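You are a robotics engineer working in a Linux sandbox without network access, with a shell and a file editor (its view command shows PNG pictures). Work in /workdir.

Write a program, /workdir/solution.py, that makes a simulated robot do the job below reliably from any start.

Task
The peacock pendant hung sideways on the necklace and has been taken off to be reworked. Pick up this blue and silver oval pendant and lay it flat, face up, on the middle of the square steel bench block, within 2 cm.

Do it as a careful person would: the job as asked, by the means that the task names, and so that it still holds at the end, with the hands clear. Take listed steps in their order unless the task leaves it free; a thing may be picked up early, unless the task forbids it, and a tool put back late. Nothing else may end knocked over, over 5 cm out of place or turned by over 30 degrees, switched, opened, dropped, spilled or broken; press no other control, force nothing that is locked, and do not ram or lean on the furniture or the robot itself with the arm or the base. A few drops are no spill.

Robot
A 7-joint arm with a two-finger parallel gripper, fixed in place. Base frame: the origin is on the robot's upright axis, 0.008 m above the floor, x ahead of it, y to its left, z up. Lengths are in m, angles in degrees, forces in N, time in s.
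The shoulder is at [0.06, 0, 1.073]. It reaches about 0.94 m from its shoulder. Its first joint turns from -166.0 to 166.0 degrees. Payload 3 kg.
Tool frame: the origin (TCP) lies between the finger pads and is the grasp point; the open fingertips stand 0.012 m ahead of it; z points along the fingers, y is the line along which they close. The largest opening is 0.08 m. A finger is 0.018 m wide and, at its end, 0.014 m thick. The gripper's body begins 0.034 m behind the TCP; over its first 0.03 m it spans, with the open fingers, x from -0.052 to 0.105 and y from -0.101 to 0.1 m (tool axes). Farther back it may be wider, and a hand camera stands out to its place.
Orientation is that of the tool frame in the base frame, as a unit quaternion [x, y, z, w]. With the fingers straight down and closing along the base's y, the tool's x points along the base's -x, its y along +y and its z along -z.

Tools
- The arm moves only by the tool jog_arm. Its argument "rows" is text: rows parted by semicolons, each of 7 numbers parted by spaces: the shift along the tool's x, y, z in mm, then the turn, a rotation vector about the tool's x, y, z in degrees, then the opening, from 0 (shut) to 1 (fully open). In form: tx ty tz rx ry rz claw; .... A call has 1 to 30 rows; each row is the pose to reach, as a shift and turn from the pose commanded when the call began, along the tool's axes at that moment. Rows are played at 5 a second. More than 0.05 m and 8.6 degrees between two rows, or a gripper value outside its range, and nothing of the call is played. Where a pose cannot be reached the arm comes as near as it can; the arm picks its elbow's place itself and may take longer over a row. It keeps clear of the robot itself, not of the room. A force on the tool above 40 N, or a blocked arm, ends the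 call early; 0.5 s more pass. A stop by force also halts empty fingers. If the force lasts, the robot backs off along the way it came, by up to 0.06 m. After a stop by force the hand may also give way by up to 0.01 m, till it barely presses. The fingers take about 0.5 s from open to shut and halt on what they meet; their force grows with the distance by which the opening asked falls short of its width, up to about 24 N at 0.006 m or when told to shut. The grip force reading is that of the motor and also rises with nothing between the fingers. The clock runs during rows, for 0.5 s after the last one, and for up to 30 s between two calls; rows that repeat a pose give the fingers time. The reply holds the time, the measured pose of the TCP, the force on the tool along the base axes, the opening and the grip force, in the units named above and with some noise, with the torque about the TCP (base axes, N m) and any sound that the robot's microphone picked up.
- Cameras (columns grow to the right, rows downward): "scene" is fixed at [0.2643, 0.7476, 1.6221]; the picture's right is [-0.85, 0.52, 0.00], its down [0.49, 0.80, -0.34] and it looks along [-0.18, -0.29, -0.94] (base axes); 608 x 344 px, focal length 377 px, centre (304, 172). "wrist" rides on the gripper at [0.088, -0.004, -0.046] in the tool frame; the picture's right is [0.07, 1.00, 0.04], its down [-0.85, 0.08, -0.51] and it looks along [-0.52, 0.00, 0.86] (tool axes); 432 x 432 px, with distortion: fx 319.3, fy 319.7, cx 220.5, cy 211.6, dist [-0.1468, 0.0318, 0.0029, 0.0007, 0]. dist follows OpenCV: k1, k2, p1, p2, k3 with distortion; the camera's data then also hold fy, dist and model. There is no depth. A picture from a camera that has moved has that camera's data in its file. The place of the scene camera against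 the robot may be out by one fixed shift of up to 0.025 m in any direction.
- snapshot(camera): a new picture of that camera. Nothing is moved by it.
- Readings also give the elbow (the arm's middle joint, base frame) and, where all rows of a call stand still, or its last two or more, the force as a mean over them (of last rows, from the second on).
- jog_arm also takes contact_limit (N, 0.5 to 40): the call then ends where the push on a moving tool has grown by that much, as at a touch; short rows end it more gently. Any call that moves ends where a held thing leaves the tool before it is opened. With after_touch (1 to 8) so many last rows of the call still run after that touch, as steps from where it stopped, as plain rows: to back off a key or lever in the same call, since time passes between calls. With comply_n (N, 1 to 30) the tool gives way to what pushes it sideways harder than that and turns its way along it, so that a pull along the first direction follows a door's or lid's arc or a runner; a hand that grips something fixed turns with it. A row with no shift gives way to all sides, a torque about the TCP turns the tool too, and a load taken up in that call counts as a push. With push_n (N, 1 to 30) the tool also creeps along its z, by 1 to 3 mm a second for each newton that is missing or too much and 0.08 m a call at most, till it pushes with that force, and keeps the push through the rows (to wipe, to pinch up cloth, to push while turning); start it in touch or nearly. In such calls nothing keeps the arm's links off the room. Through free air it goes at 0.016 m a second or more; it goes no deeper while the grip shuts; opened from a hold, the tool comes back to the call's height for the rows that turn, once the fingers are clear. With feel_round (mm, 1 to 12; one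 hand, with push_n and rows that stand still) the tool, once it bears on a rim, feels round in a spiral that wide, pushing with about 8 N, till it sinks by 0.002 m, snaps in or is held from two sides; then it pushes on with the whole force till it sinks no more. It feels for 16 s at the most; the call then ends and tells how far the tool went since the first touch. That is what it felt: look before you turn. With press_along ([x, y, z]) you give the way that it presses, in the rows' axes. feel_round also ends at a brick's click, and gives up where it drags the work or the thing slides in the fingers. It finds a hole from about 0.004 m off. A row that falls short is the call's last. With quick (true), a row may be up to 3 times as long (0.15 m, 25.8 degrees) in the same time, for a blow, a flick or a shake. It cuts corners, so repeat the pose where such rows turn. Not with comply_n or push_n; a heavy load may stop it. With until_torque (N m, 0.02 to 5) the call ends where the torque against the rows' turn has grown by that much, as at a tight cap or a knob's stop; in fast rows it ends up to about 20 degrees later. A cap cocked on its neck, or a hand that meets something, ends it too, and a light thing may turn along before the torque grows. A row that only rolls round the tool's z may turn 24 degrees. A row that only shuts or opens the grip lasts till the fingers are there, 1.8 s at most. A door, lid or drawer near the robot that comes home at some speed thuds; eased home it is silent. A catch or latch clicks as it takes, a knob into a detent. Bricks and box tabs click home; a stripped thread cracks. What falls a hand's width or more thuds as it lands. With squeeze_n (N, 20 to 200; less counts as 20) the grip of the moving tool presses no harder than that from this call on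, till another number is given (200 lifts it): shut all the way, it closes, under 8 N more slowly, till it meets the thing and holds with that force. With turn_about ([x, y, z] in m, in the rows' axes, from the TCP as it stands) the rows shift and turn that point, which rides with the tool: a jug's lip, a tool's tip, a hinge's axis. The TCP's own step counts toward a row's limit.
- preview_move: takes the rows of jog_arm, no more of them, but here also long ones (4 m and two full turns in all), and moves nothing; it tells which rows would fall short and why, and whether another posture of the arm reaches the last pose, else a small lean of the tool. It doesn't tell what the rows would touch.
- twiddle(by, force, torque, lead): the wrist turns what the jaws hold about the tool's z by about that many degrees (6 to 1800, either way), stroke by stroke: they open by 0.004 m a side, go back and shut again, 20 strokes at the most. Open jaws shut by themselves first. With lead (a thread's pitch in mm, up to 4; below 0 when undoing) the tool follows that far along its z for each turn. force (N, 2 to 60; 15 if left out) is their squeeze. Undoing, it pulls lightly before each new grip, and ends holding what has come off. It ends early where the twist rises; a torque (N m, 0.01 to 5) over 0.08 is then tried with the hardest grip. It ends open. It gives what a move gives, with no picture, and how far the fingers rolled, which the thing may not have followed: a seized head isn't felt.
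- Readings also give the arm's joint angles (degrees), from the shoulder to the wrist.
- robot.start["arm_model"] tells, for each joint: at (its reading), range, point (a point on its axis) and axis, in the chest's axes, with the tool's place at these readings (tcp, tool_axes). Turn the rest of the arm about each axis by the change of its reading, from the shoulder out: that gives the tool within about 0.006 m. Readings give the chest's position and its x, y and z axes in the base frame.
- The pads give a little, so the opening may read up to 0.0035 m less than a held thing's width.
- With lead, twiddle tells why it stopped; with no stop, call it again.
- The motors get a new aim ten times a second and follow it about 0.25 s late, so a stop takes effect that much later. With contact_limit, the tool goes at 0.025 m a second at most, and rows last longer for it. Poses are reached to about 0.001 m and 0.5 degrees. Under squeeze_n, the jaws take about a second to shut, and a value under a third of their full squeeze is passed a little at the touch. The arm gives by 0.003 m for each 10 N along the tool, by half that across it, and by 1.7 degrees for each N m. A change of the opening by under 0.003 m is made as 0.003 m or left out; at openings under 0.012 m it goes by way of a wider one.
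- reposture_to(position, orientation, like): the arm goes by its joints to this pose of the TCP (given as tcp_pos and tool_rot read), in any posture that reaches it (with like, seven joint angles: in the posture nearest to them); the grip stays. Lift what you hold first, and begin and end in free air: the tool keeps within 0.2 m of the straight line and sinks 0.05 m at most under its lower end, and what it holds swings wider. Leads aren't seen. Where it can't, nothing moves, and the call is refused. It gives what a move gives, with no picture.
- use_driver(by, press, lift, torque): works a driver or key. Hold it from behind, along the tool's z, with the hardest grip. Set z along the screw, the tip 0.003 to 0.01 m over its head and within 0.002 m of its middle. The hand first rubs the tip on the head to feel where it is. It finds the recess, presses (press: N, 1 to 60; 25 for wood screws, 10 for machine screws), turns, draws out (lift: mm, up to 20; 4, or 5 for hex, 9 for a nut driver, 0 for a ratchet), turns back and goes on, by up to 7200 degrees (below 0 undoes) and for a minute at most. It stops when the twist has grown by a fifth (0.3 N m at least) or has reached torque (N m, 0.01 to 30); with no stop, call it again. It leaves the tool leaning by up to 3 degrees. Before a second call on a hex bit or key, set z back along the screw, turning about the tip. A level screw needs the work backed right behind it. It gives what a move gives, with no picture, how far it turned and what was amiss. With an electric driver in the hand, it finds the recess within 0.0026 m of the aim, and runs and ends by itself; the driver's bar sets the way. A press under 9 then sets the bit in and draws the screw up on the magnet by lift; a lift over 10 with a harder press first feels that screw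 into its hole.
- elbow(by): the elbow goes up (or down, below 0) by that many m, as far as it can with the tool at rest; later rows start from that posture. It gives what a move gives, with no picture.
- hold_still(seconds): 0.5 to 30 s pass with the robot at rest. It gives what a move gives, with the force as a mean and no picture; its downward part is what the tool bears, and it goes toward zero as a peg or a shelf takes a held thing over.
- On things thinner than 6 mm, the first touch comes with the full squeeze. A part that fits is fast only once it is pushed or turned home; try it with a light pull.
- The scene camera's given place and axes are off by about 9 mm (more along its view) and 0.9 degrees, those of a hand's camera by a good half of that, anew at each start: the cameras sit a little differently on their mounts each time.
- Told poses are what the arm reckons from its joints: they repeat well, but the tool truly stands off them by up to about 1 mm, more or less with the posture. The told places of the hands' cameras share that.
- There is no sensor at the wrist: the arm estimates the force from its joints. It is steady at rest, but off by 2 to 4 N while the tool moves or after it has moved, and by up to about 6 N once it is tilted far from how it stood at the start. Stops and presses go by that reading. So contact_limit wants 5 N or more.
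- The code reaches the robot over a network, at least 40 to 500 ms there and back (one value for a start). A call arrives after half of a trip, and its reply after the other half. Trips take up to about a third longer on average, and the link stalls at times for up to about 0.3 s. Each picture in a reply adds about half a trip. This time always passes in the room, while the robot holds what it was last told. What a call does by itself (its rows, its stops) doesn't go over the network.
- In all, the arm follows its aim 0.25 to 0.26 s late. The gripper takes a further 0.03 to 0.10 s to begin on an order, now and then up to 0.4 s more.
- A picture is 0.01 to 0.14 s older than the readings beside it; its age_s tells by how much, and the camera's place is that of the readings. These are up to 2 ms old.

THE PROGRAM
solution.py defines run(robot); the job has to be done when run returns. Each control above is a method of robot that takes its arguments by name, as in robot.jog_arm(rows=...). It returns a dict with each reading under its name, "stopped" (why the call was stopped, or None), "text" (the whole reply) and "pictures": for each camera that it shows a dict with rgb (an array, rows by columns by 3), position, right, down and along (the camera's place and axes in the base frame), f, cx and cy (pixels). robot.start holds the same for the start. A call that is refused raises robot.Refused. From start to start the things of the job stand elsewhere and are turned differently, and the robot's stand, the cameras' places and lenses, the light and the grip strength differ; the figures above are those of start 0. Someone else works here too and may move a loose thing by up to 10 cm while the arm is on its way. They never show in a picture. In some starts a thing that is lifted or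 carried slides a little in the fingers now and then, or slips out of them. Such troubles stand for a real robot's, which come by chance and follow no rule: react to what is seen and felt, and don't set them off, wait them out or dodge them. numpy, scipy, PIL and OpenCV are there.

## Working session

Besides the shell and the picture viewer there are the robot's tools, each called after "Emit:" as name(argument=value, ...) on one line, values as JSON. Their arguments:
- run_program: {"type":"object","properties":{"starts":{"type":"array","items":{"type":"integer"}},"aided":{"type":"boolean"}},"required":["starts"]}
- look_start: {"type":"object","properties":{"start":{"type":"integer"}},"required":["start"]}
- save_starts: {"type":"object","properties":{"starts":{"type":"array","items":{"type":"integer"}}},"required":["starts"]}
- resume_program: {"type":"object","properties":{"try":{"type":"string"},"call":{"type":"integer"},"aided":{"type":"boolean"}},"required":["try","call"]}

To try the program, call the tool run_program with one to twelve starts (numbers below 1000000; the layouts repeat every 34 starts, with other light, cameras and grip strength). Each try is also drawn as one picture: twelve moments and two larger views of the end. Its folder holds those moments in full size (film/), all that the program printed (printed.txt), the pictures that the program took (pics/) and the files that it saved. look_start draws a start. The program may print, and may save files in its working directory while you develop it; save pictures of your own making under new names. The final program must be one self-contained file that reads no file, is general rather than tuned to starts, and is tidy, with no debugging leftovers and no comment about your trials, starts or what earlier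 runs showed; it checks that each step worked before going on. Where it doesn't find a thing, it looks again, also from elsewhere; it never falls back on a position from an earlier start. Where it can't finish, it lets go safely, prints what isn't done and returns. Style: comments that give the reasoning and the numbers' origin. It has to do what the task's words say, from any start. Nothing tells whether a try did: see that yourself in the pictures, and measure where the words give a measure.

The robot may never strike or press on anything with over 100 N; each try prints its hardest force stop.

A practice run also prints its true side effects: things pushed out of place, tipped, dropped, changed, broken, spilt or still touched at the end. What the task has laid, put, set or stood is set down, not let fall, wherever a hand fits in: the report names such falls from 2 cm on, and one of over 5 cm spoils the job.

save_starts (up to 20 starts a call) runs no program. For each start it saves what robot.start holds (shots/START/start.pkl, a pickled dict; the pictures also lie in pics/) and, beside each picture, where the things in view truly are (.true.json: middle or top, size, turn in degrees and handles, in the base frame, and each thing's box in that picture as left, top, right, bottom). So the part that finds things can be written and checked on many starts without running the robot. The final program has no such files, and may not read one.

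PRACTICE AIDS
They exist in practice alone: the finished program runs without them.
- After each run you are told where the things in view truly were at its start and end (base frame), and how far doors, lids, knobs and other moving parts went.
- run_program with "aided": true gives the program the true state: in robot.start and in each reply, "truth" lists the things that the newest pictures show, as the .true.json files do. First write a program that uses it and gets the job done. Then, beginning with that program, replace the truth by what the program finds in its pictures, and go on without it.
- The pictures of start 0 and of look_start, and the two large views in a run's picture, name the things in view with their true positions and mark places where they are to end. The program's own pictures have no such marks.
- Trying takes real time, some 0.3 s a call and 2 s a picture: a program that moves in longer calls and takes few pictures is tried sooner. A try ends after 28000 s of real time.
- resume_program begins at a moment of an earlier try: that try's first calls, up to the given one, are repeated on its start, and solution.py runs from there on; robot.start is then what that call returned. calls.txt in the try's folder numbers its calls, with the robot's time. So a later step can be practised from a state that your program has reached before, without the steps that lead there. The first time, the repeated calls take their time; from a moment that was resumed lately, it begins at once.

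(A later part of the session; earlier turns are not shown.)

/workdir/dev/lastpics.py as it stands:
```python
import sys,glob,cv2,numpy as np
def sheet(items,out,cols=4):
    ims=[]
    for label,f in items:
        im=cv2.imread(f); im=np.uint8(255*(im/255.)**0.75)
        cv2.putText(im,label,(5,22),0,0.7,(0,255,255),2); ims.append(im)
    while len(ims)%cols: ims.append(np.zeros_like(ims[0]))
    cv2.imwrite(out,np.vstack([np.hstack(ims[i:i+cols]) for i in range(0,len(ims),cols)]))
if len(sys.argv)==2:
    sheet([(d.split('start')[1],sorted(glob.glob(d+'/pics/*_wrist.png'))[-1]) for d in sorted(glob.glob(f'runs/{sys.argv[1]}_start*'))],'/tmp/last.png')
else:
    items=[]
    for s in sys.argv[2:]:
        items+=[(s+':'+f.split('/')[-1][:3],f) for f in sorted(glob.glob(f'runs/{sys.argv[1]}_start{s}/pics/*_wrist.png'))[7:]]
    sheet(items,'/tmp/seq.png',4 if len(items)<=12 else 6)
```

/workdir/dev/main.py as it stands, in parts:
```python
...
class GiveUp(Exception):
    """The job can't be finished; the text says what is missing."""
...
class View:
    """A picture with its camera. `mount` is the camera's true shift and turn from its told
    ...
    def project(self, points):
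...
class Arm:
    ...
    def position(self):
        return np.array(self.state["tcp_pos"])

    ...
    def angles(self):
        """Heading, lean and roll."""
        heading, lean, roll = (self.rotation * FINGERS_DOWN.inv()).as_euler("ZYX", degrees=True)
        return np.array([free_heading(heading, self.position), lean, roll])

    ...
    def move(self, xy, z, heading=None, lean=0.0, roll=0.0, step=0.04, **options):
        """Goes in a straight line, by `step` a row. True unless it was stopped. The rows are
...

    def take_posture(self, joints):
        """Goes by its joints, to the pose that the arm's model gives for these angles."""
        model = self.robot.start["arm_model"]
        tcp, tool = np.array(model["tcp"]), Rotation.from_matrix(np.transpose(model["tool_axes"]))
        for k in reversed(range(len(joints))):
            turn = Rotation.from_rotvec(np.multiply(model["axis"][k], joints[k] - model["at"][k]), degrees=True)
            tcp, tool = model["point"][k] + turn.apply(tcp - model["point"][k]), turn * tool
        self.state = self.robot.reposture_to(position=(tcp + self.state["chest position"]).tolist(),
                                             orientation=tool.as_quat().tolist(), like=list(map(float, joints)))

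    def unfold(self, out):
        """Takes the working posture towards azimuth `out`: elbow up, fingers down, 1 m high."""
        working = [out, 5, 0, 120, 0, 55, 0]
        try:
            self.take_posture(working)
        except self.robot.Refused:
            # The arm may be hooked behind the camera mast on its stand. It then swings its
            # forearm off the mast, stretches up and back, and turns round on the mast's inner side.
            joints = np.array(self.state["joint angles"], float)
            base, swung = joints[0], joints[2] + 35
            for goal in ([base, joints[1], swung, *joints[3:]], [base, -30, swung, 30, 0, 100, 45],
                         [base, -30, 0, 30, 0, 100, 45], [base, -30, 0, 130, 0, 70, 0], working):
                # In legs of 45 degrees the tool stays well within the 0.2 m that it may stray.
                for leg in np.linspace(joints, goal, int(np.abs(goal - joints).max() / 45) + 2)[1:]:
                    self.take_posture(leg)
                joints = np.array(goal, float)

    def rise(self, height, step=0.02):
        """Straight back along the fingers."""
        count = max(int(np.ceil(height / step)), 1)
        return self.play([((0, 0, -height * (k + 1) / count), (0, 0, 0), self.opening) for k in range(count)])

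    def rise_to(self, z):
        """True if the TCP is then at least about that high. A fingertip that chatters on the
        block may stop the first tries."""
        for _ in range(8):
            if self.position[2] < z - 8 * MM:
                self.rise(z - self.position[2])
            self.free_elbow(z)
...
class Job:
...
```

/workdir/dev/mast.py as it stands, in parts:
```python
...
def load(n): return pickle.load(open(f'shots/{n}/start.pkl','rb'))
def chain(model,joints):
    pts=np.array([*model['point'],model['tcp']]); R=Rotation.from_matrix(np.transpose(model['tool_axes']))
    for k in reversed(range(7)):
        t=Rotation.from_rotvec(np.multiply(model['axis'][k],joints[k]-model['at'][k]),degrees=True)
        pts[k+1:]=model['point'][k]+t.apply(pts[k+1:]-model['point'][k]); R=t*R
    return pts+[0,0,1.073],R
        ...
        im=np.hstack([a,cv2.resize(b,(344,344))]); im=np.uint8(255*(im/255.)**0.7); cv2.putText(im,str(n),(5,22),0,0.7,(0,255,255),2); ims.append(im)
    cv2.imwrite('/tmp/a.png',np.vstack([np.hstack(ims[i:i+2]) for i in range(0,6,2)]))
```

Emit:
run_program(starts=[209], aided=true)

```text
start 209: the program ran to its end; ended at 66 s after 39 calls; force stops 0; side effects: none; picture: runs/058_start209/film.png
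truly, at the start (base frame, m): peacock pendant middle [0.06, 0.604, 0.762], turned -99.0 degrees; bench block face top [0.259, 0.69, 0.775], turned -45.0 degrees
truly, at the end (base frame, m): peacock pendant middle [0.06, 0.604, 0.762], turned -99.0 degrees; bench block face top [0.259, 0.69, 0.775], turned -45.0 degrees
truly, parts that move: chain-nose pliers handle turns from 17 (shut) to 0 (open) degrees: -0 at the start, -0 to -0 on the way, -0 at the end; flat-nose pliers handle turns from 17 (shut) to 0 (open) degrees: -0 at the start, -0 to -0 on the way, -0 at the end
[35.8, 0.1, -5.9, 79.9, 0.0, 100.0, 0.0]
[15.8, 25.9, 1.3, 93.0, 66.8, 149.9, 110.9]
[13.1, 25.1, 5.7, 73.1, 86.1, 152.4, -140.1]
[61.1, 37.0, 2.8, 80.0, 76.0, 150.0, 110.9]
[55.9, 29.9, 6.1, 72.2, 95.4, 144.0, -146.3]
```

```bash
cd /workdir && cp dev/main.py solution.py && python - <<'E'
import sys; sys.path.insert(0,'dev')
from mast import *
ims=[]
for p in pickle.load(open('runs/058_start209/mast.pkl','rb'))[1:]:
    v=View(p); im=np.uint8(255*(p['rgb'][...,::-1]/255.)**0.6).copy()
    for z in np.arange(0.8,2.2,0.1):
        P=np.array([-0.15,0.18,z]); u=tuple(np.int32(v.project(P)))
        cv2.circle(im,u,2,(0,0,255),-1); cv2.putText(im,'%.1f'%z,(u[0]+4,u[1]-4),0,0.3,(0,255,255),1)
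    ims.append(cv2.resize(im,None,fx=1.6,fy=1.6))
cv2.imwrite('/tmp/a.png',np.vstack([np.hstack(ims[:2]),np.hstack(ims[2:])]))
E
```

```text
(no output)
```

View /tmp/a.png

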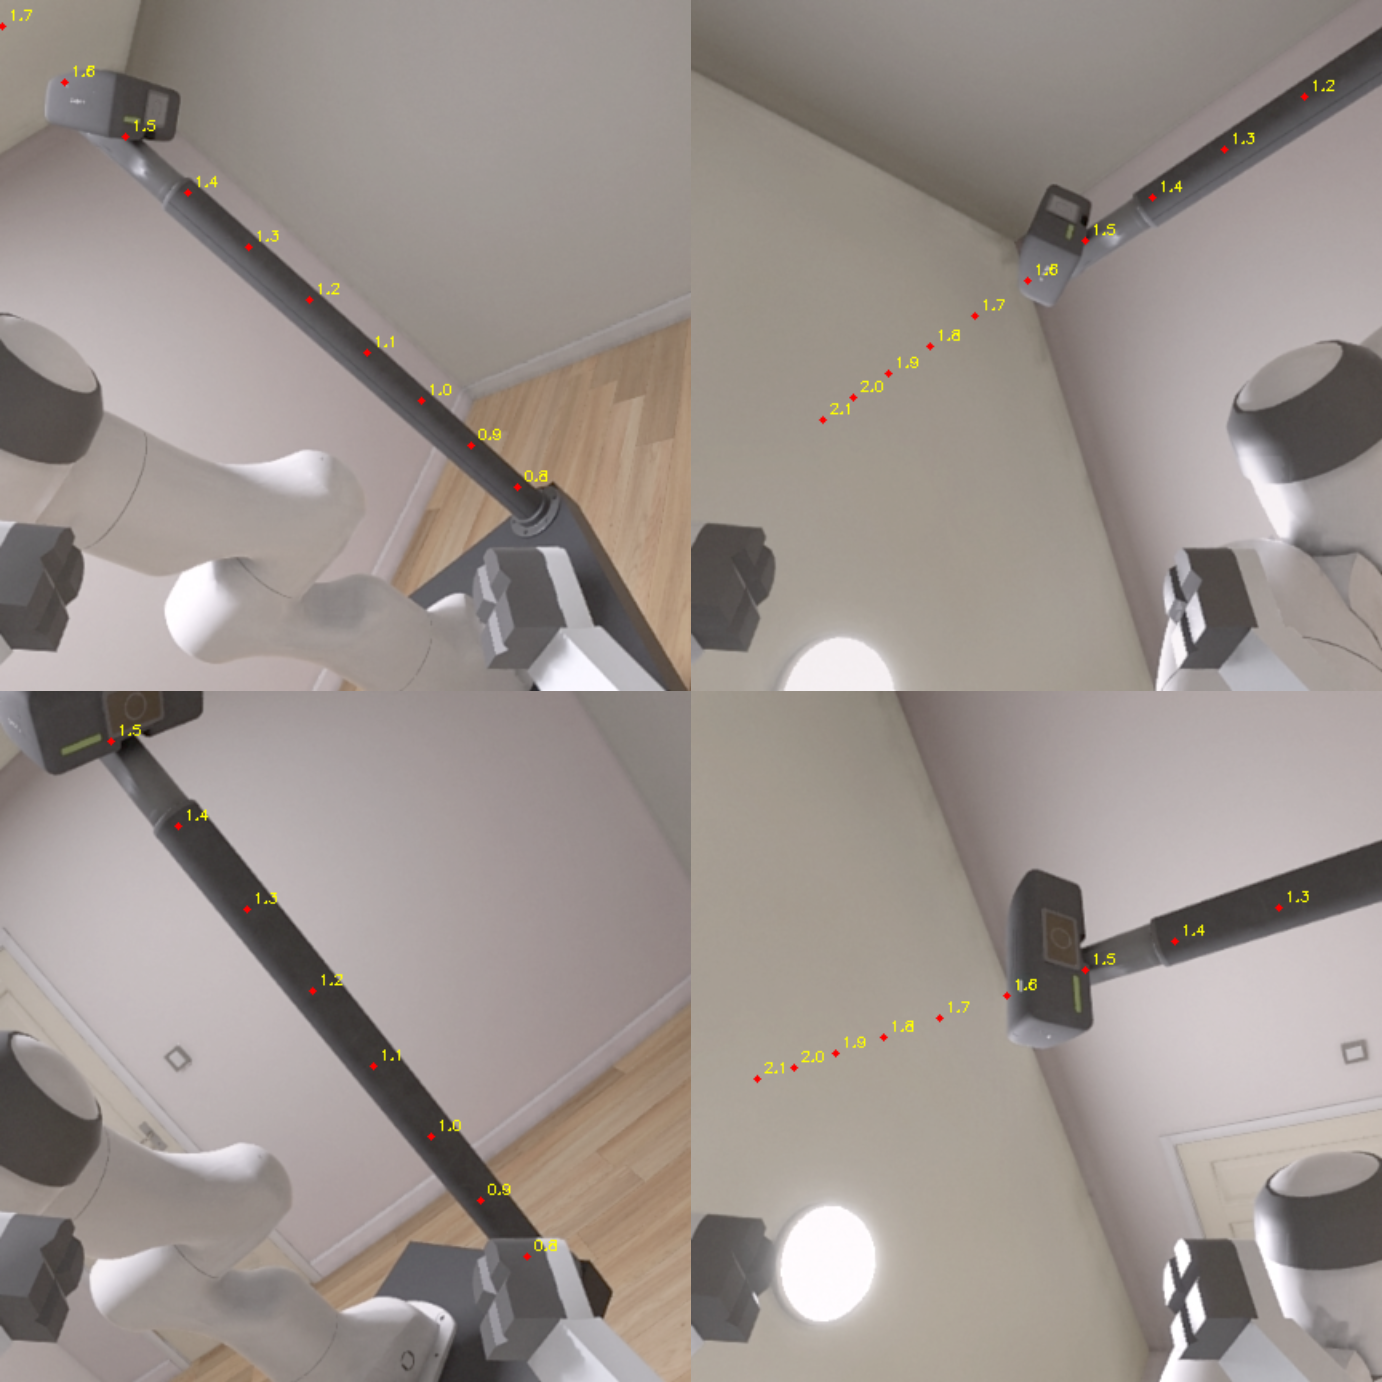

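```bash
cd /workdir && python - <<'E'
import sys; sys.path.insert(0,'dev')
from mast import *
import glob
M=np.array([-0.15,0.17])
def axes(model,joints):
    ax=np.array(model['axis'],float)
    for k in reversed(range(7)):
        t=Rotation.from_rotvec(np.multiply(model['axis'][k],joints[k]-model['at'][k]),degrees=True)
        if k<6: ax[k+1:]=t.apply(ax[k+1:])
    return ax
def rel(m,q):
    pts,R=chain(m,q); ax=axes(m,q); w=pts[4]
    n=np.cross(ax[4],ax[5]); z=w[2]-((M-w[:2])@n[:2])/n[2]
    d=np.r_[M,z]-w
    return d@ax[4],d@ax[5],np.linalg.norm(w[:2]-M)
for n in (1161,209,413,8,112,1132,447):
    s=load(n); m=s['arm_model']; q=np.array(s['joint angles'])
    print(n,np.array(m['axis'][5]),*[np.array(rel(m,q+[0,0,d,0,0,0,0])) for d in (0,5,10,15,20,35)])
E
cat > dev/x_hook.py <<'E'


def run(robot):
    job = Job(robot); arm = job.arm
    side = np.array(robot.start["arm_model"]["axis"][5][:2]); p = arm.position
    for d in (0.05, 0.1, 0.15, 0.2):
        ok = arm.move(p[:2] + d * side, p[2], step=0.02)
        print(d, ok, np.round(arm.position - [*(p[:2] + d * side), p[2]], 3), arm.state["joint angles"], arm.state["ft_force"], 'reach' in arm.state['text'])
E
cat dev/main.py dev/x_hook.py > solution.py
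```

```text
1161 [-1.    -0.031  0.002] [-0.111 -0.05   0.11 ] [-0.104 -0.069  0.112] [-0.097 -0.086  0.116] [-0.091 -0.104  0.122] [-0.085 -0.121  0.13 ] [-0.068 -0.171  0.163]
209 [-1.    -0.022 -0.   ] [-0.117 -0.042  0.112] [-0.11  -0.061  0.112] [-0.103 -0.079  0.115] [-0.097 -0.097  0.12 ] [-0.091 -0.115  0.127] [-0.075 -0.167  0.159]
413 [-0.994 -0.113 -0.   ] [-0.084 -0.026  0.082] [-0.079 -0.048  0.086] [-0.074 -0.07   0.094] [-0.071 -0.091  0.106] [-0.068 -0.112  0.119] [-0.067 -0.174  0.164]
8 [-0.996 -0.093  0.002] [-0.119 -0.024  0.11 ] [-0.113 -0.045  0.11 ] [-0.108 -0.067  0.113] [-0.104 -0.088  0.12 ] [-0.101 -0.109  0.13 ] [-0.1   -0.171  0.17 ]
112 [-0.999 -0.036 -0.   ] [-0.121 -0.034  0.112] [-0.114 -0.054  0.111] [-0.107 -0.073  0.113] [-0.101 -0.091  0.118] [-0.096 -0.11   0.126] [-0.083 -0.165  0.159]
1132 [-1.     0.007 -0.001] [-0.115  0.001  0.109] [-0.109 -0.021  0.104] [-0.105 -0.043  0.104] [-0.101 -0.064  0.108] [-0.098 -0.085  0.115] [-0.096 -0.147  0.148]
447 [-0.999  0.051  0.001] [-0.093 -0.001  0.088] [-0.087 -0.022  0.083] [-0.081 -0.041  0.083] [-0.076 -0.06   0.087] [-0.071 -0.079  0.094] [-0.06  -0.133  0.125]
```

Emit:
run_program(starts=[447,1132,1161,413,8], aided=true)

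```text
start 447: the program ran to its end; ended at 6 s after 4 calls; force stops 0; side effects: none; picture: runs/059_start447/film.png
truly, at the start (base frame, m): peacock pendant middle [0.06, 0.604, 0.762], turned -99.0 degrees; bench block face top [0.259, 0.69, 0.775], turned -45.0 degrees
truly, at the end (base frame, m): peacock pendant middle [0.06, 0.604, 0.762], turned -99.0 degrees; bench block face top [0.259, 0.69, 0.775], turned -45.0 degrees
0.05 True [-0. -0. -0.] [54.5, -45.0, 64.1, 139.8, 42.6, 70.0, 92.6] [-0.4, -0.9, -0.7] False
0.1 True [ 0.001 -0.     0.   ] [52.1, -43.2, 70.0, 134.1, 43.1, 70.0, 97.9] [-0.3, 1.7, -0.5] False
0.15 True [-0.  0.  0.] [47.7, -41.5, 77.1, 127.5, 43.4, 70.2, 103.1] [0.2, 1.2, -0.9] False
0.2 True [-0.001  0.    -0.001] [41.6, -41.1, 85.0, 119.6, 43.5, 71.6, 108.0] [0.7, 1.5, 0.1] False

start 1132: the program ran to its end; ended at 6 s after 4 calls; force stops 0; side effects: none; picture: runs/059_start1132/film.png
truly, at the start (base frame, m): peacock pendant middle [0.068, 0.484, 0.769], turned 158.0 degrees; bench block face top [0.252, 0.695, 0.782], turned -58.0 degrees
truly, at the end (base frame, m): peacock pendant middle [0.068, 0.484, 0.769], turned 158.0 degrees; bench block face top [0.252, 0.695, 0.782], turned -58.0 degrees
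0.05 True [-0. -0. -0.] [53.5, -40.7, 62.8, 135.0, 37.8, 71.0, 95.2] [1.4, 0.0, -1.1] False
0.1 True [0.    0.    0.001] [51.0, -38.8, 69.1, 129.5, 38.1, 71.1, 100.6] [-0.4, 0.6, -0.4] False
0.15 True [-0. -0. -0.] [46.5, -36.9, 76.8, 123.2, 38.4, 71.5, 105.8] [-0.2, 0.4, 0.0] False
0.2 True [ 0.  0. -0.] [40.6, -36.8, 85.0, 116.2, 38.8, 72.2, 110.5] [0.6, 0.4, -0.1] False

start 1161: the program ran to its end; ended at 7 s after 4 calls; force stops 0; side effects: none; picture: runs/059_start1161/film.png
truly, at the start (base frame, m): peacock pendant middle [0.06, 0.604, 0.762], turned -99.0 degrees; bench block face top [0.259, 0.69, 0.775], turned -45.0 degrees
truly, at the end (base frame, m): peacock pendant middle [0.06, 0.604, 0.762], turned -99.0 degrees; bench block face top [0.259, 0.69, 0.775], turned -45.0 degrees
0.05 True [-0.  0.  0.] [46.5, -42.2, 80.6, 135.6, 48.1, 63.2, 97.2] [0.8, 2.3, 1.2] False
0.1 True [ 0. -0. -0.] [43.1, -42.3, 86.6, 129.4, 48.4, 64.1, 102.2] [0.3, 0.5, -0.8] False
0.15 True [0. 0. 0.] [38.8, -43.5, 92.5, 122.2, 48.8, 65.5, 107.0] [-0.7, -0.1, 0.8] False
0.2 True [-0.  0. -0.] [33.6, -45.3, 98.2, 114.0, 49.5, 67.8, 111.4] [-0.7, 0.2, 1.1] False

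start 413: the program ran to its end; ended at 6 s after 4 calls; force stops 0; side effects: none; picture: runs/059_start413/film.png
truly, at the start (base frame, m): peacock pendant middle [0.06, 0.604, 0.762], turned -99.0 degrees; bench block face top [0.259, 0.69, 0.775], turned -45.0 degrees
truly, at the end (base frame, m): peacock pendant middle [0.06, 0.604, 0.762], turned -99.0 degrees; bench block face top [0.259, 0.69, 0.775], turned -45.0 degrees
0.05 True [-0. -0.  0.] [60.4, -40.9, 65.7, 137.4, 40.0, 68.0, 102.1] [-0.1, -0.7, 0.3] False
0.1 True [-0.  0.  0.] [57.5, -39.2, 72.3, 131.8, 40.4, 68.1, 107.5] [0.4, -1.3, 0.0] False
0.15 True [ 0.    -0.    -0.001] [51.9, -41.8, 79.5, 125.2, 43.9, 70.7, 110.3] [-1.1, -1.5, -0.4] False
0.2 True [ 0.  0. -0.] [46.1, -45.7, 85.4, 117.4, 47.7, 74.4, 113.0] [-1.3, -0.6, -0.4] False

start 8: the program ran to its end; ended at 6 s after 4 calls; force stops 0; side effects: none; picture: runs/059_start8/film.png
truly, at the start (base frame, m): peacock pendant middle [0.071, 0.612, 0.761], turned -64.0 degrees; bench block face top [0.269, 0.713, 0.774], turned -35.0 degrees
truly, at the end (base frame, m): peacock pendant middle [0.071, 0.612, 0.761], turned -64.0 degrees; bench block face top [0.269, 0.713, 0.774], turned -35.0 degrees
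0.05 True [ 0.001 -0.001 -0.   ] [53.3, -37.0, 70.4, 134.5, 38.7, 65.3, 100.7] [0.8, 1.3, 0.5] False
0.1 True [-0.     0.001 -0.   ] [49.5, -35.7, 77.8, 128.6, 38.7, 65.6, 106.2] [0.4, -0.7, -0.1] False
0.15 True [-0. -0. -0.] [43.8, -39.2, 85.0, 121.6, 42.1, 69.1, 109.1] [0.8, 0.2, 0.1] False
0.2 True [-0. -0.  0.] [38.4, -40.0, 91.9, 114.3, 43.3, 70.8, 113.3] [0.8, -0.1, 0.5] False
```

```bash
cd /workdir && python - <<'E'
s=open('dev/main.py').read()
a=s.index('    def take_posture(self, joints):'); b=s.index('    def rise(self, height')
s=s[:a]+'''    def take_posture(self, joints):
        """Goes by its joints, to the pose that the arm's model gives for these angles. False if
        it finds no way there."""
        model = self.robot.start["arm_model"]
        tcp, tool = np.array(model["tcp"]), Rotation.from_matrix(np.transpose(model["tool_axes"]))
        for k in reversed(range(len(joints))):
            turn = Rotation.from_rotvec(np.multiply(model["axis"][k], joints[k] - model["at"][k]), degrees=True)
            tcp, tool = model["point"][k] + turn.apply(tcp - model["point"][k]), turn * tool
        try:
            self.state = self.robot.reposture_to(position=(tcp + self.state["chest position"]).tolist(),
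                                                 orientation=tool.as_quat().tolist(), like=list(map(float, joints)))
        except self.robot.Refused:
            return False
        return not self.state["stopped"]

    def unfold(self, out):
        """Takes the working posture towards azimuth `out`: elbow up, fingers down, 1 m high."""
        working = [out, 5, 0, 120, 0, 55, 0]
        if self.take_posture(working):
            return
        # The mast on the robot's stand may lie in the forearm's recess, which opens along the sixth
        # joint's axis. A step of 0.2 m that way leaves a hand's width between the two.
        aside = np.array(self.robot.start["arm_model"]["axis"][5][:2])
        self.move(self.position[:2] + 0.2 * aside, self.position[2], step=0.02)
        # The arm then stretches up and back, turns its hand over the 1.6 m high mast, and bends again.
        for goal in ([50, -30, 100, 30, 0, 100, 45], [50, -30, 0, 30, 0, 100, 45],
                     [50, -30, 0, 130, 0, 70, 0], working):
            joints = np.array(self.state["joint angles"])
            # In legs of 45 degrees the tool stays well within the 0.2 m that it may stray. Past
            # a leg that is refused, the arm may still find its own way to the next one.
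            for leg in np.linspace(joints, goal, int(np.abs(goal - joints).max() / 45) + 2)[1:]:
                arrived = self.take_posture(leg)
                if self.state["stopped"]:
                    raise GiveUp("the arm met something on its way out, so the pendant was left where it is")
        if not arrived:
            raise GiveUp("the arm found no way to the bench, so the pendant was left where it is")

'''+s[b:]
open('dev/main.py','w').write(s)
E
cat dev/main.py dev/trace.py > solution.py
```

```text
(no output)
```

Emit:
run_program(starts=[446,454,451,447,1132,1161])

```text
start 446: the program ran to its end; ended at 201 s after 139 calls; force stops 1, the hardest at 40 N; side effects: none; picture: runs/060_start446/film.png
truly, at the start (base frame, m): peacock pendant middle [0.204, 0.528, 0.769], turned 176.0 degrees; bench block face top [0.392, 0.723, 0.782], turned -37.0 degrees
truly, at the end (base frame, m): peacock pendant middle [0.393, 0.725, 0.788], turned 138.0 degrees; bench block face top [0.392, 0.724, 0.782], turned -38.0 degrees; turquoise bead middle [0.405, 0.611, 0.767], turned 3.0 degrees; copper disc middle [0.317, 0.724, 0.764], turned -67.0 degrees; steel bench block middle [0.392, 0.724, 0.772], turned -32.0 degrees; carnelian bead middle [0.475, 0.666, 0.767], turned -9.0 degrees; copper disc middle [0.296, 0.764, 0.764], turned -12.0 degrees; flat-nose pliers handle middle [0.558, 0.594, 0.767], turned to -0.0 degrees (shut 17.0, open 0.0); flat-nose pliers middle [0.592, 0.583, 0.767], turned 59.0 degrees; copper disc middle [0.402, 0.837, 0.764], turned -76.0 degrees; howlite bead middle [0.585, 0.75, 0.771], turned -14.0 degrees; howlite bead middle [0.59, 0.766, 0.771], turned 127.0 degrees; ear wire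 middle [0.628, 0.705, 0.767], turned -6.0 degrees; howlite bead middle [0.615, 0.742, 0.771], turned 80.0 degrees; howlite bead middle [0.604, 0.761, 0.771], turned 33.0 degrees; jasper bead middle [0.593, 0.787, 0.772], turned -14.0 degrees
truly, parts that move: flat-nose pliers handle turns from 17 (shut) to 0 (open) degrees: -0 at the start, -0 to -0 on the way, -0 at the end; chain-nose pliers handle turns from 17 (shut) to 0 (open) degrees: -0 at the start, -0 to -0 on the way, -0 at the end; caliper slide slides from 0 (shut) to 100 (open) mm: 22 at the start, 22 to 22 on the way, 22 at the end; large jump ring end turns from 0 (shut) to 35 (open) degrees: 0 at the start, 0 to 0 on the way, 0 at the end; large jump ring end turns from 0 (shut) to 35 (open) degrees: -0 at the start, -0 to -0 on the way, -0 at the end; large jump ring end turns from 0 (shut) to 35 (open) degrees: -0 at the start, -0 to -0 on the way, 0 at the end
Done: the pendant lies face up on the middle of the bench block.

start 454: the program ran to its end; ended at 89 s after 52 calls; force stops 1, the hardest at 40 N; side effects: none; picture: runs/060_start454/film.png
truly, at the start (base frame, m): peacock pendant middle [0.268, 0.39, 0.759], turned -30.0 degrees; bench block face top [0.301, 0.674, 0.772], turned -60.0 degrees
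truly, at the end (base frame, m): peacock pendant middle [0.301, 0.673, 0.778], turned -23.0 degrees; bench block face top [0.301, 0.674, 0.772], turned -60.0 degrees; turquoise bead middle [0.355, 0.605, 0.757], turned -40.0 degrees; steel bench block middle [0.301, 0.674, 0.762], turned -54.0 degrees; carnelian bead middle [0.434, 0.617, 0.757], turned -15.0 degrees; flat-nose pliers handle middle [0.447, 0.595, 0.757], turned to -0.0 degrees (shut 17.0, open 0.0); copper disc middle [0.27, 0.748, 0.754], turned -100.0 degrees; copper disc middle [0.273, 0.775, 0.754], turned -60.0 degrees; flat-nose pliers middle [0.482, 0.588, 0.757], turned 66.0 degrees; copper disc middle [0.304, 0.786, 0.754], turned -60.0 degrees; digital caliper middle [0.361, 0.78, 0.757], turned -82.0 degrees; caliper slide middle [0.37, 0.81, 0.759], slid to 0.022 (shut 0.0, open 0.1); chasing hammer middle [0.228, 0.803, 0.765], turned 78.0 degrees; stone bead link middle [0.525, 0.764, 0.761], turned -92.0 degrees; stone bead link middle [0.54, 0.76, 0.761], turned -117.0 degrees; turquoise bead middle [0.56, 0.74, 0.762], turned 86.0 degrees
truly, parts that move: flat-nose pliers handle turns from 17 (shut) to 0 (open) degrees: -0 at the start, -0 to -0 on the way, -0 at the end; caliper slide slides from 0 (shut) to 100 (open) mm: 22 at the start, 22 to 22 on the way, 22 at the end; chain-nose pliers handle turns from 17 (shut) to 0 (open) degrees: -0 at the start, -0 to -0 on the way, -0 at the end; bead box catch turns from 0 (shut) to 30 (open) degrees: -0 at the start, -0 to -0 on the way, -0 at the end; bead box lid turns from 0 (shut) to 105 (open) degrees: 105 at the start, 105 to 105 on the way, 105 at the end
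Done: the pendant lies face up on the middle of the bench block.

start 451: the program ran to its end; ended at 87 s after 59 calls; force stops 0; side effects: none; picture: runs/060_start451/film.png
truly, at the start (base frame, m): peacock pendant middle [0.115, 0.653, 0.771], turned -123.0 degrees; bench block face top [0.419, 0.686, 0.784], turned -49.0 degrees
truly, at the end (base frame, m): peacock pendant middle [0.42, 0.683, 0.79], turned 149.0 degrees; bench block face top [0.419, 0.686, 0.784], turned -49.0 degrees; steel bench block middle [0.419, 0.686, 0.774], turned -43.0 degrees; turquoise bead middle [0.478, 0.642, 0.769], turned 40.0 degrees; carnelian bead middle [0.486, 0.707, 0.769], turned -40.0 degrees; flat-nose pliers middle [0.592, 0.551, 0.769], turned -29.0 degrees; copper disc middle [0.342, 0.774, 0.766], turned -28.0 degrees; copper disc middle [0.43, 0.773, 0.766], turned -80.0 degrees; copper disc middle [0.372, 0.79, 0.766], turned 5.0 degrees; flat-nose pliers handle middle [0.601, 0.584, 0.769], turned to -0.0 degrees (shut 17.0, open 0.0); howlite bead middle [0.611, 0.681, 0.773], turned 60.0 degrees; tiger eye bead middle [0.627, 0.671, 0.775], turned 13.0 degrees; stone bead link middle [0.658, 0.6, 0.773], turned -24.0 degrees; chasing hammer middle [0.278, 0.796, 0.777], turned 52.0 degrees; jasper bead middle [0.606, 0.731, 0.774], turned -34.0 degrees; tiger eye bead middle [0.652, 0.652, 0.775], turned 107.0 degrees
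truly, parts that move: flat-nose pliers handle turns from 17 (shut) to 0 (open) degrees: -0 at the start, -0 to -0 on the way, -0 at the end; chain-nose pliers handle turns from 17 (shut) to 0 (open) degrees: -0 at the start, -0 to -0 on the way, -0 at the end; caliper slide slides from 0 (shut) to 100 (open) mm: 22 at the start, 22 to 22 on the way, 22 at the end
Done: the pendant lies face up on the middle of the bench block.

start 447: the program ran to its end; ended at 79 s after 49 calls; force stops 0; side effects: none; picture: runs/060_start447/film.png
truly, at the start (base frame, m): peacock pendant middle [0.06, 0.604, 0.762], turned -99.0 degrees; bench block face top [0.259, 0.69, 0.775], turned -45.0 degrees
truly, at the end (base frame, m): peacock pendant middle [0.259, 0.688, 0.781], turned 163.0 degrees; bench block face top [0.259, 0.69, 0.775], turned -45.0 degrees; steel bench block middle [0.259, 0.69, 0.766], turned -39.0 degrees; turquoise bead middle [0.369, 0.645, 0.76], turned 32.0 degrees; carnelian bead middle [0.352, 0.677, 0.76], turned -91.0 degrees; copper disc middle [0.22, 0.751, 0.757], turned -60.0 degrees; copper disc middle [0.192, 0.755, 0.757], turned -48.0 degrees; flat-nose pliers handle middle [0.434, 0.596, 0.761], turned to -0.0 degrees (shut 17.0, open 0.0); flat-nose pliers middle [0.452, 0.565, 0.76], turned 17.0 degrees; copper disc middle [0.217, 0.788, 0.757], turned -12.0 degrees; digital caliper middle [0.263, 0.808, 0.761], turned -30.0 degrees; caliper slide middle [0.245, 0.833, 0.762], slid to 0.022 (shut 0.0, open 0.1); ear wire middle [0.463, 0.725, 0.76], turned -41.0 degrees; ear wire middle [0.479, 0.709, 0.76], turned -55.0 degrees; howlite bead middle [0.474, 0.763, 0.764], turned 45.0 degrees; tiger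 eye bead middle [0.486, 0.749, 0.766], turned -2.0 degrees
truly, parts that move: caliper slide slides from 0 (shut) to 100 (open) mm: 22 at the start, 22 to 22 on the way, 22 at the end; flat-nose pliers handle turns from 17 (shut) to 0 (open) degrees: -0 at the start, -0 to -0 on the way, -0 at the end; chain-nose pliers handle turns from 17 (shut) to 0 (open) degrees: -0 at the start, -0 to -0 on the way, -0 at the end; large jump ring end turns from 0 (shut) to 35 (open) degrees: 0 at the start, 0 to 0 on the way, 0 at the end
Done: the pendant lies face up on the middle of the bench block.

start 1132: the program ran to its end; ended at 75 s after 43 calls; force stops 0; side effects: none; picture: runs/060_start1132/film.png
truly, at the start (base frame, m): peacock pendant middle [0.068, 0.484, 0.769], turned 158.0 degrees; bench block face top [0.252, 0.695, 0.782], turned -58.0 degrees
truly, at the end (base frame, m): peacock pendant middle [0.252, 0.693, 0.788], turned 163.0 degrees; bench block face top [0.252, 0.695, 0.782], turned -58.0 degrees; turquoise bead middle [0.27, 0.591, 0.767], turned -6.0 degrees; steel bench block middle [0.252, 0.695, 0.772], turned -52.0 degrees; copper disc middle [0.131, 0.723, 0.764], turned -41.0 degrees; flat-nose pliers handle middle [0.402, 0.593, 0.768], turned to -0.0 degrees (shut 17.0, open 0.0); carnelian bead middle [0.391, 0.672, 0.767], turned -7.0 degrees; copper disc middle [0.182, 0.774, 0.764], turned 19.0 degrees; flat-nose pliers middle [0.44, 0.589, 0.767], turned 72.0 degrees; copper disc middle [0.23, 0.793, 0.764], turned 10.0 degrees; ear wire middle [0.457, 0.719, 0.767], turned -16.0 degrees; howlite bead middle [0.423, 0.77, 0.771], turned -24.0 degrees; howlite bead middle [0.451, 0.757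, 0.771], turned 70.0 degrees; ear wire middle [0.477, 0.712, 0.767], turned -30.0 degrees; howlite bead middle [0.443, 0.777, 0.771], turned 23.0 degrees; tiger eye bead middle [0.467, 0.75, 0.773], turned 23.0 degrees
truly, parts that move: flat-nose pliers handle turns from 17 (shut) to 0 (open) degrees: -0 at the start, -0 to -0 on the way, -0 at the end; bead box lid turns from 0 (shut) to 105 (open) degrees: 105 at the start, 105 to 105 on the way, 105 at the end; chain-nose pliers handle turns from 17 (shut) to 0 (open) degrees: -0 at the start, -0 to -0 on the way, -0 at the end; caliper slide slides from 0 (shut) to 100 (open) mm: 22 at the start, 22 to 22 on the way, 22 at the end
Done: the pendant lies face up on the middle of the bench block.

start 1161: the program ran to its end; ended at 95 s after 50 calls; force stops 0; side effects: none; picture: runs/060_start1161/film.png
truly, at the start (base frame, m): peacock pendant middle [0.06, 0.604, 0.762], turned -99.0 degrees; bench block face top [0.259, 0.69, 0.775], turned -45.0 degrees
truly, at the end (base frame, m): peacock pendant middle [0.259, 0.69, 0.781], turned -16.0 degrees; bench block face top [0.259, 0.69, 0.775], turned -45.0 degrees; steel bench block middle [0.259, 0.69, 0.766], turned -39.0 degrees; copper disc middle [0.22, 0.751, 0.757], turned -60.0 degrees; copper disc middle [0.192, 0.755, 0.757], turned -48.0 degrees; flat-nose pliers handle middle [0.434, 0.596, 0.761], turned to -0.0 degrees (shut 17.0, open 0.0); flat-nose pliers middle [0.452, 0.565, 0.76], turned 17.0 degrees; copper disc middle [0.217, 0.788, 0.757], turned -12.0 degrees; caliper slide middle [0.245, 0.833, 0.762], slid to 0.022 (shut 0.0, open 0.1); chain-nose pliers middle [0.513, 0.4, 0.76], turned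 -47.0 degrees; bead organiser box middle [0.517, 0.723, 0.77], turned -49.0 degrees; chain-nose pliers handle middle [0.533, 0.429, 0.761], turned to -0.0 degrees (shut 17.0, open 0.0); chasing hammer middle [0.16, 0.909, 0.769], turned 24.0 degrees
truly, parts that move: caliper slide slides from 0 (shut) to 100 (open) mm: 22 at the start, 22 to 22 on the way, 22 at the end; flat-nose pliers handle turns from 17 (shut) to 0 (open) degrees: -0 at the start, -0 to -0 on the way, -0 at the end; chain-nose pliers handle turns from 17 (shut) to 0 (open) degrees: -0 at the start, -0 to -0 on the way, -0 at the end
Done: the pendant lies face up on the middle of the bench block.
```

```bash
cd /workdir && cp dev/main.py solution.py; python dev/summ.py 060 | cut -c1-1500; for s in 446 454; do echo == $s; grep -n -B7 -A5 "force on the tool passe" runs/060_start$s/log.txt | cut -c1-210; done
```

```text
446 V6:0.205,0.528,h85,o0.63,b0.28 V7:0.204,0.527,h82,o0.54,b0.19 G(0,0,0.007) V8:0.249,0.467,h61,o0.55,b0.45 V9:0.250,0.465,h77,o0.63,b0.25 G(0,0,0.007) pick:True w0.0207 SLIP carry:F w0.0000 V11:0.314,0.597,h84,o0.70,b0.32 V12:0.315,0.596,h84,o0.61,b0.16 G(0,0,0.007) pick:True w0.0207 SLIP carry:F w0.0000 V14:0.364,0.684,h51,o0.90,b0.98 V15:0.364,0.684,h50,o0.91,b0.98 G(0,-0.002,0.007) pick:True w0.0207 carry:T w0.0204 set V18:0.393,0.725,h66,o0.77,b0.97 V19:0.393,0.726,h67,o0.74,b0.98 G(0,0,0.007) EDGE:-1 carry:T w0.0102 LAY set V22:0.383,0.720,h-21,o0.62,b0.19 V23:0.383,0.720,h159,o0.57,b0.15 G(0,0,0.007) pick:True w0.0207 SLIP carry:F w0.0000 V25:0.390,0.724,h44,o0.79,b0.97 V26:0.390,0.725,h49,o0.76,b0.98 G(0,0,0.007) EDGE:-1 carry:T w0.0099 LAY set V29:0.383,0.728,h-16,o0.63,b0.15 V30:0.383,0.728,h160,o0.55,b0.05 G(20,0,0.007) pick:True w0.0211 carry:T w0.0211 set V33:0.394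,0.725,h46,o0.58,b0.24
447 V6:0.061,0.605,h171,o0.49,b0.38 V7:0.061,0.605,h170,o0.67,b0.29 G(0,0,0.007) V8:0.076,0.661,h164,o0.37,b0.34 V9:0.075,0.662,h162,o0.65,b0.27 G(0,0,0.007) pick:True w0.0208 carry:T w0.0208 set V12:0.260,0.688,h74,o0.71,b0.31
451 noblock noblock noblock noblock noblock noblock noblock noblock noblock noblock noblock V18:0.115,0.652,h145,o0.45,b0.38 V19:0.115,0.652,h150,o0.69,b0.28 G(0,0,0.007) pick:True w0.0205 carry:T w0.0205 set noblock V22:0.419,0.683,h61,o0.61,b0.32
454 V6:0.267,0.389,h61,o0.58,b0.47 V7:0.267,0.389,h63,o0.65,b0.50 G(0,0,0.007) V8:0.276,0.316,h59,o0.68,b0.41 V9:0.275,0.315,h58,o0.64,b0.50 G(0,0,0.007) pick:True w0.0203 SLIP carry:F w0.0000 noblock V11:0.349,0.404,h63,o0.75,b0.50 V12:0.349,0.404,h64,o0.67,b0.51 G(0,0,0.007) pick:True w0.0203 carry:T w0.0203 set V15:0.301,0.672,h67,o0.62,b0.44
1132 V6:0.068,0.483,h69,o0.62,b0.31 V7:0.068,0.484,h70,o0.67,b0.30 G(0,0,0.007) pick:True w0.0200 carry:T w0.0200 set V10:0.253,0.694,h74,o0.68,b0.22
1161 V6:0.059,0.604,h172,o0.52,b0.39 V7:0.060,0.604,h170,o0.63,b0.22 G(0,0,0.007) V8:NONE V9:0.115,0.655,h-4,o0.55,b0.39 V10:0.115,0.655,h177,o0.62,b0.23 G(0,0,0.007) pick:True w0.0210 carry:T w0.0210 set V13:0.259,0.689,h74,o0.64,b0.20
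== 446
157-plan_grasp  -> Grasp(0,0,0.007) 
158-play (4) -> True t142.4 [0.3902, 0.7246, 0.826] h49 w0.0371 F[0.1, -0.9, 0.6]  
159-look  -> V27 
160-centred  -> True 
161-play (3) -> True t143.9 [0.3904, 0.7245, 0.8263] h49 w0.0299 F[0.1, -0.9, 0.7]  
162-play (17) -> False t147.8 [0.3903, 0.7261, 0.7953] h49 w0.0299 F[-0.7, -0.5, -0.9] stopped in row 16: the force on the tool changed by as much  
163-play (1) -> True t148.6 [0.3905, 0.7258, 0.7943] h49 w0.0299 F[-0.2, -0.8, 3.1]  
164:play (2) -> False t149.3 [0.3903, 0.7253, 0.7944] h49 w0.0299 F[-0.2, -3.0, 2.9] stopped in row 1: the force on the tool passed its limit at  
165-play (6) -> True t151.5 [0.3902, 0.7253, 0.7945] h49 w0.0211 F[0.1, -1.2, 0.0]  
166-play (3) -> True t153.0 [0.3902, 0.7254, 0.7945] h49 w0.0303 F[0.1, -1.4, -0.2]  
167-play (2) -> True t154.0 [0.3899, 0.7258, 0.7978] h50 w0.0303 F[0.1, -0.9, -1.4]  
168-play (7) -> True t156.6 [0.39, 0.7271, 0.8021] h49 w0.0099 F[-1.3, -2.3, 7.2]  
169-stand_on_edge  -> -1 
== 454
64-pick_up  -> True 
65-play (5) -> True t72.2 [0.3492, 0.4043, 0.8005] h64 w0.0203 F[-1.1, 0.8, -1.5]  
66-play (10) -> True t75.1 [0.285, 0.5974, 0.7999] h67 w0.0203 F[-0.9, -0.2, -0.3]  
67-play (5) -> True t76.9 [0.3009, 0.672, 0.8] h70 w0.0203 F[0.3, -0.3, 0.0]  
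68-look  -> V14 
69-block_in_place (V14,Block([0.301  0.6712],36,0.7719)) -> True 
70-carry_to_block  -> True 
71:play (18) -> False t80.0 [0.3013, 0.6717, 0.7843] h70 w0.0203 F[-0.9, 0.1, 0.1] stopped in row 9: the force on the tool passed its limit at  
72-play (1) -> True t81.0 [0.3009, 0.672, 0.7857] h70 w0.0203 F[-1.0, -0.1, 0.2]  
73-play (4) -> True t83.0 [0.3009, 0.6719, 0.7855] h70 w0.0344 F[-1.0, -0.1, 0.1]  
74-set_down  -> None 
75-play (3) -> True t84.5 [0.3008, 0.6716, 0.842] h70 w0.0344 F[-1.0, 0.4, 0.0]  
76-play (3) -> True t85.9 [0.3008, 0.6727, 0.8923] h70 w0.0344 F[0.1, 2.0, -1.7]  
```

```bash
cd /workdir && grep -v "^play\|^look" runs/060_start451/log.txt | head -24 | cut -c1-220; python dev/lastpics.py 060 454
```

```text
take_posture  -> True t2.7 [0.2482, 0.5267, 1.0207] h70 w0.0800 F[-0.5, 1.0, 0.1]  
scene_hints  -> ([0.4218 0.681 ],[0.0078 0.735 ]) 
scene_hints  -> ([0.1178 0.645 ],[0.6638 0.4485],[0.6218 0.4095],[0.6638 0.3795]) 
calibrate  -> ([-0.0002 -0.      0.     -0.0026 -0.0027  0.0046],0.7622) 
calibrate  -> ([-0.0054  0.0023 -0.0022 -0.0067 -0.0003  0.0061],0.7653) 
scene_hints  -> ([0.4206 0.6823],[0.0126 0.7363]) 
block_in (,V5) -> None 
block_in (,V6) -> None 
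scene_hints  -> ([0.4206 0.6823],[0.0106 0.7383]) 
block_in (,V8) -> None 
block_in (,V9) -> None 
block_in (,V10) -> None 
block_in (,V11) -> None 
block_in (,V12) -> None 
block_in (,V13) -> None 
block_in (,V14) -> None 
block_in (,V15) -> None 
block_in (,V16) -> None 
block_in (,V17) -> Block([0.4182 0.6846],48,0.7843) 
scene_hints  -> ([0.1216 0.6473],[0.6586 0.4538],[0.6196 0.4193],[0.6601 0.3833]) 
pendant_in (,V18,0.2) -> Pendant([0.1148 0.6522],0.7653,145.2,0.4475,0.3808,0.3445) 
pendant_in (,V19) -> Pendant([0.1153 0.6525],0.7653,149.7,0.6892,0.2835,0.25) 
plan_grasp  -> Grasp(0,0,0.007) 
centred  -> False 
```

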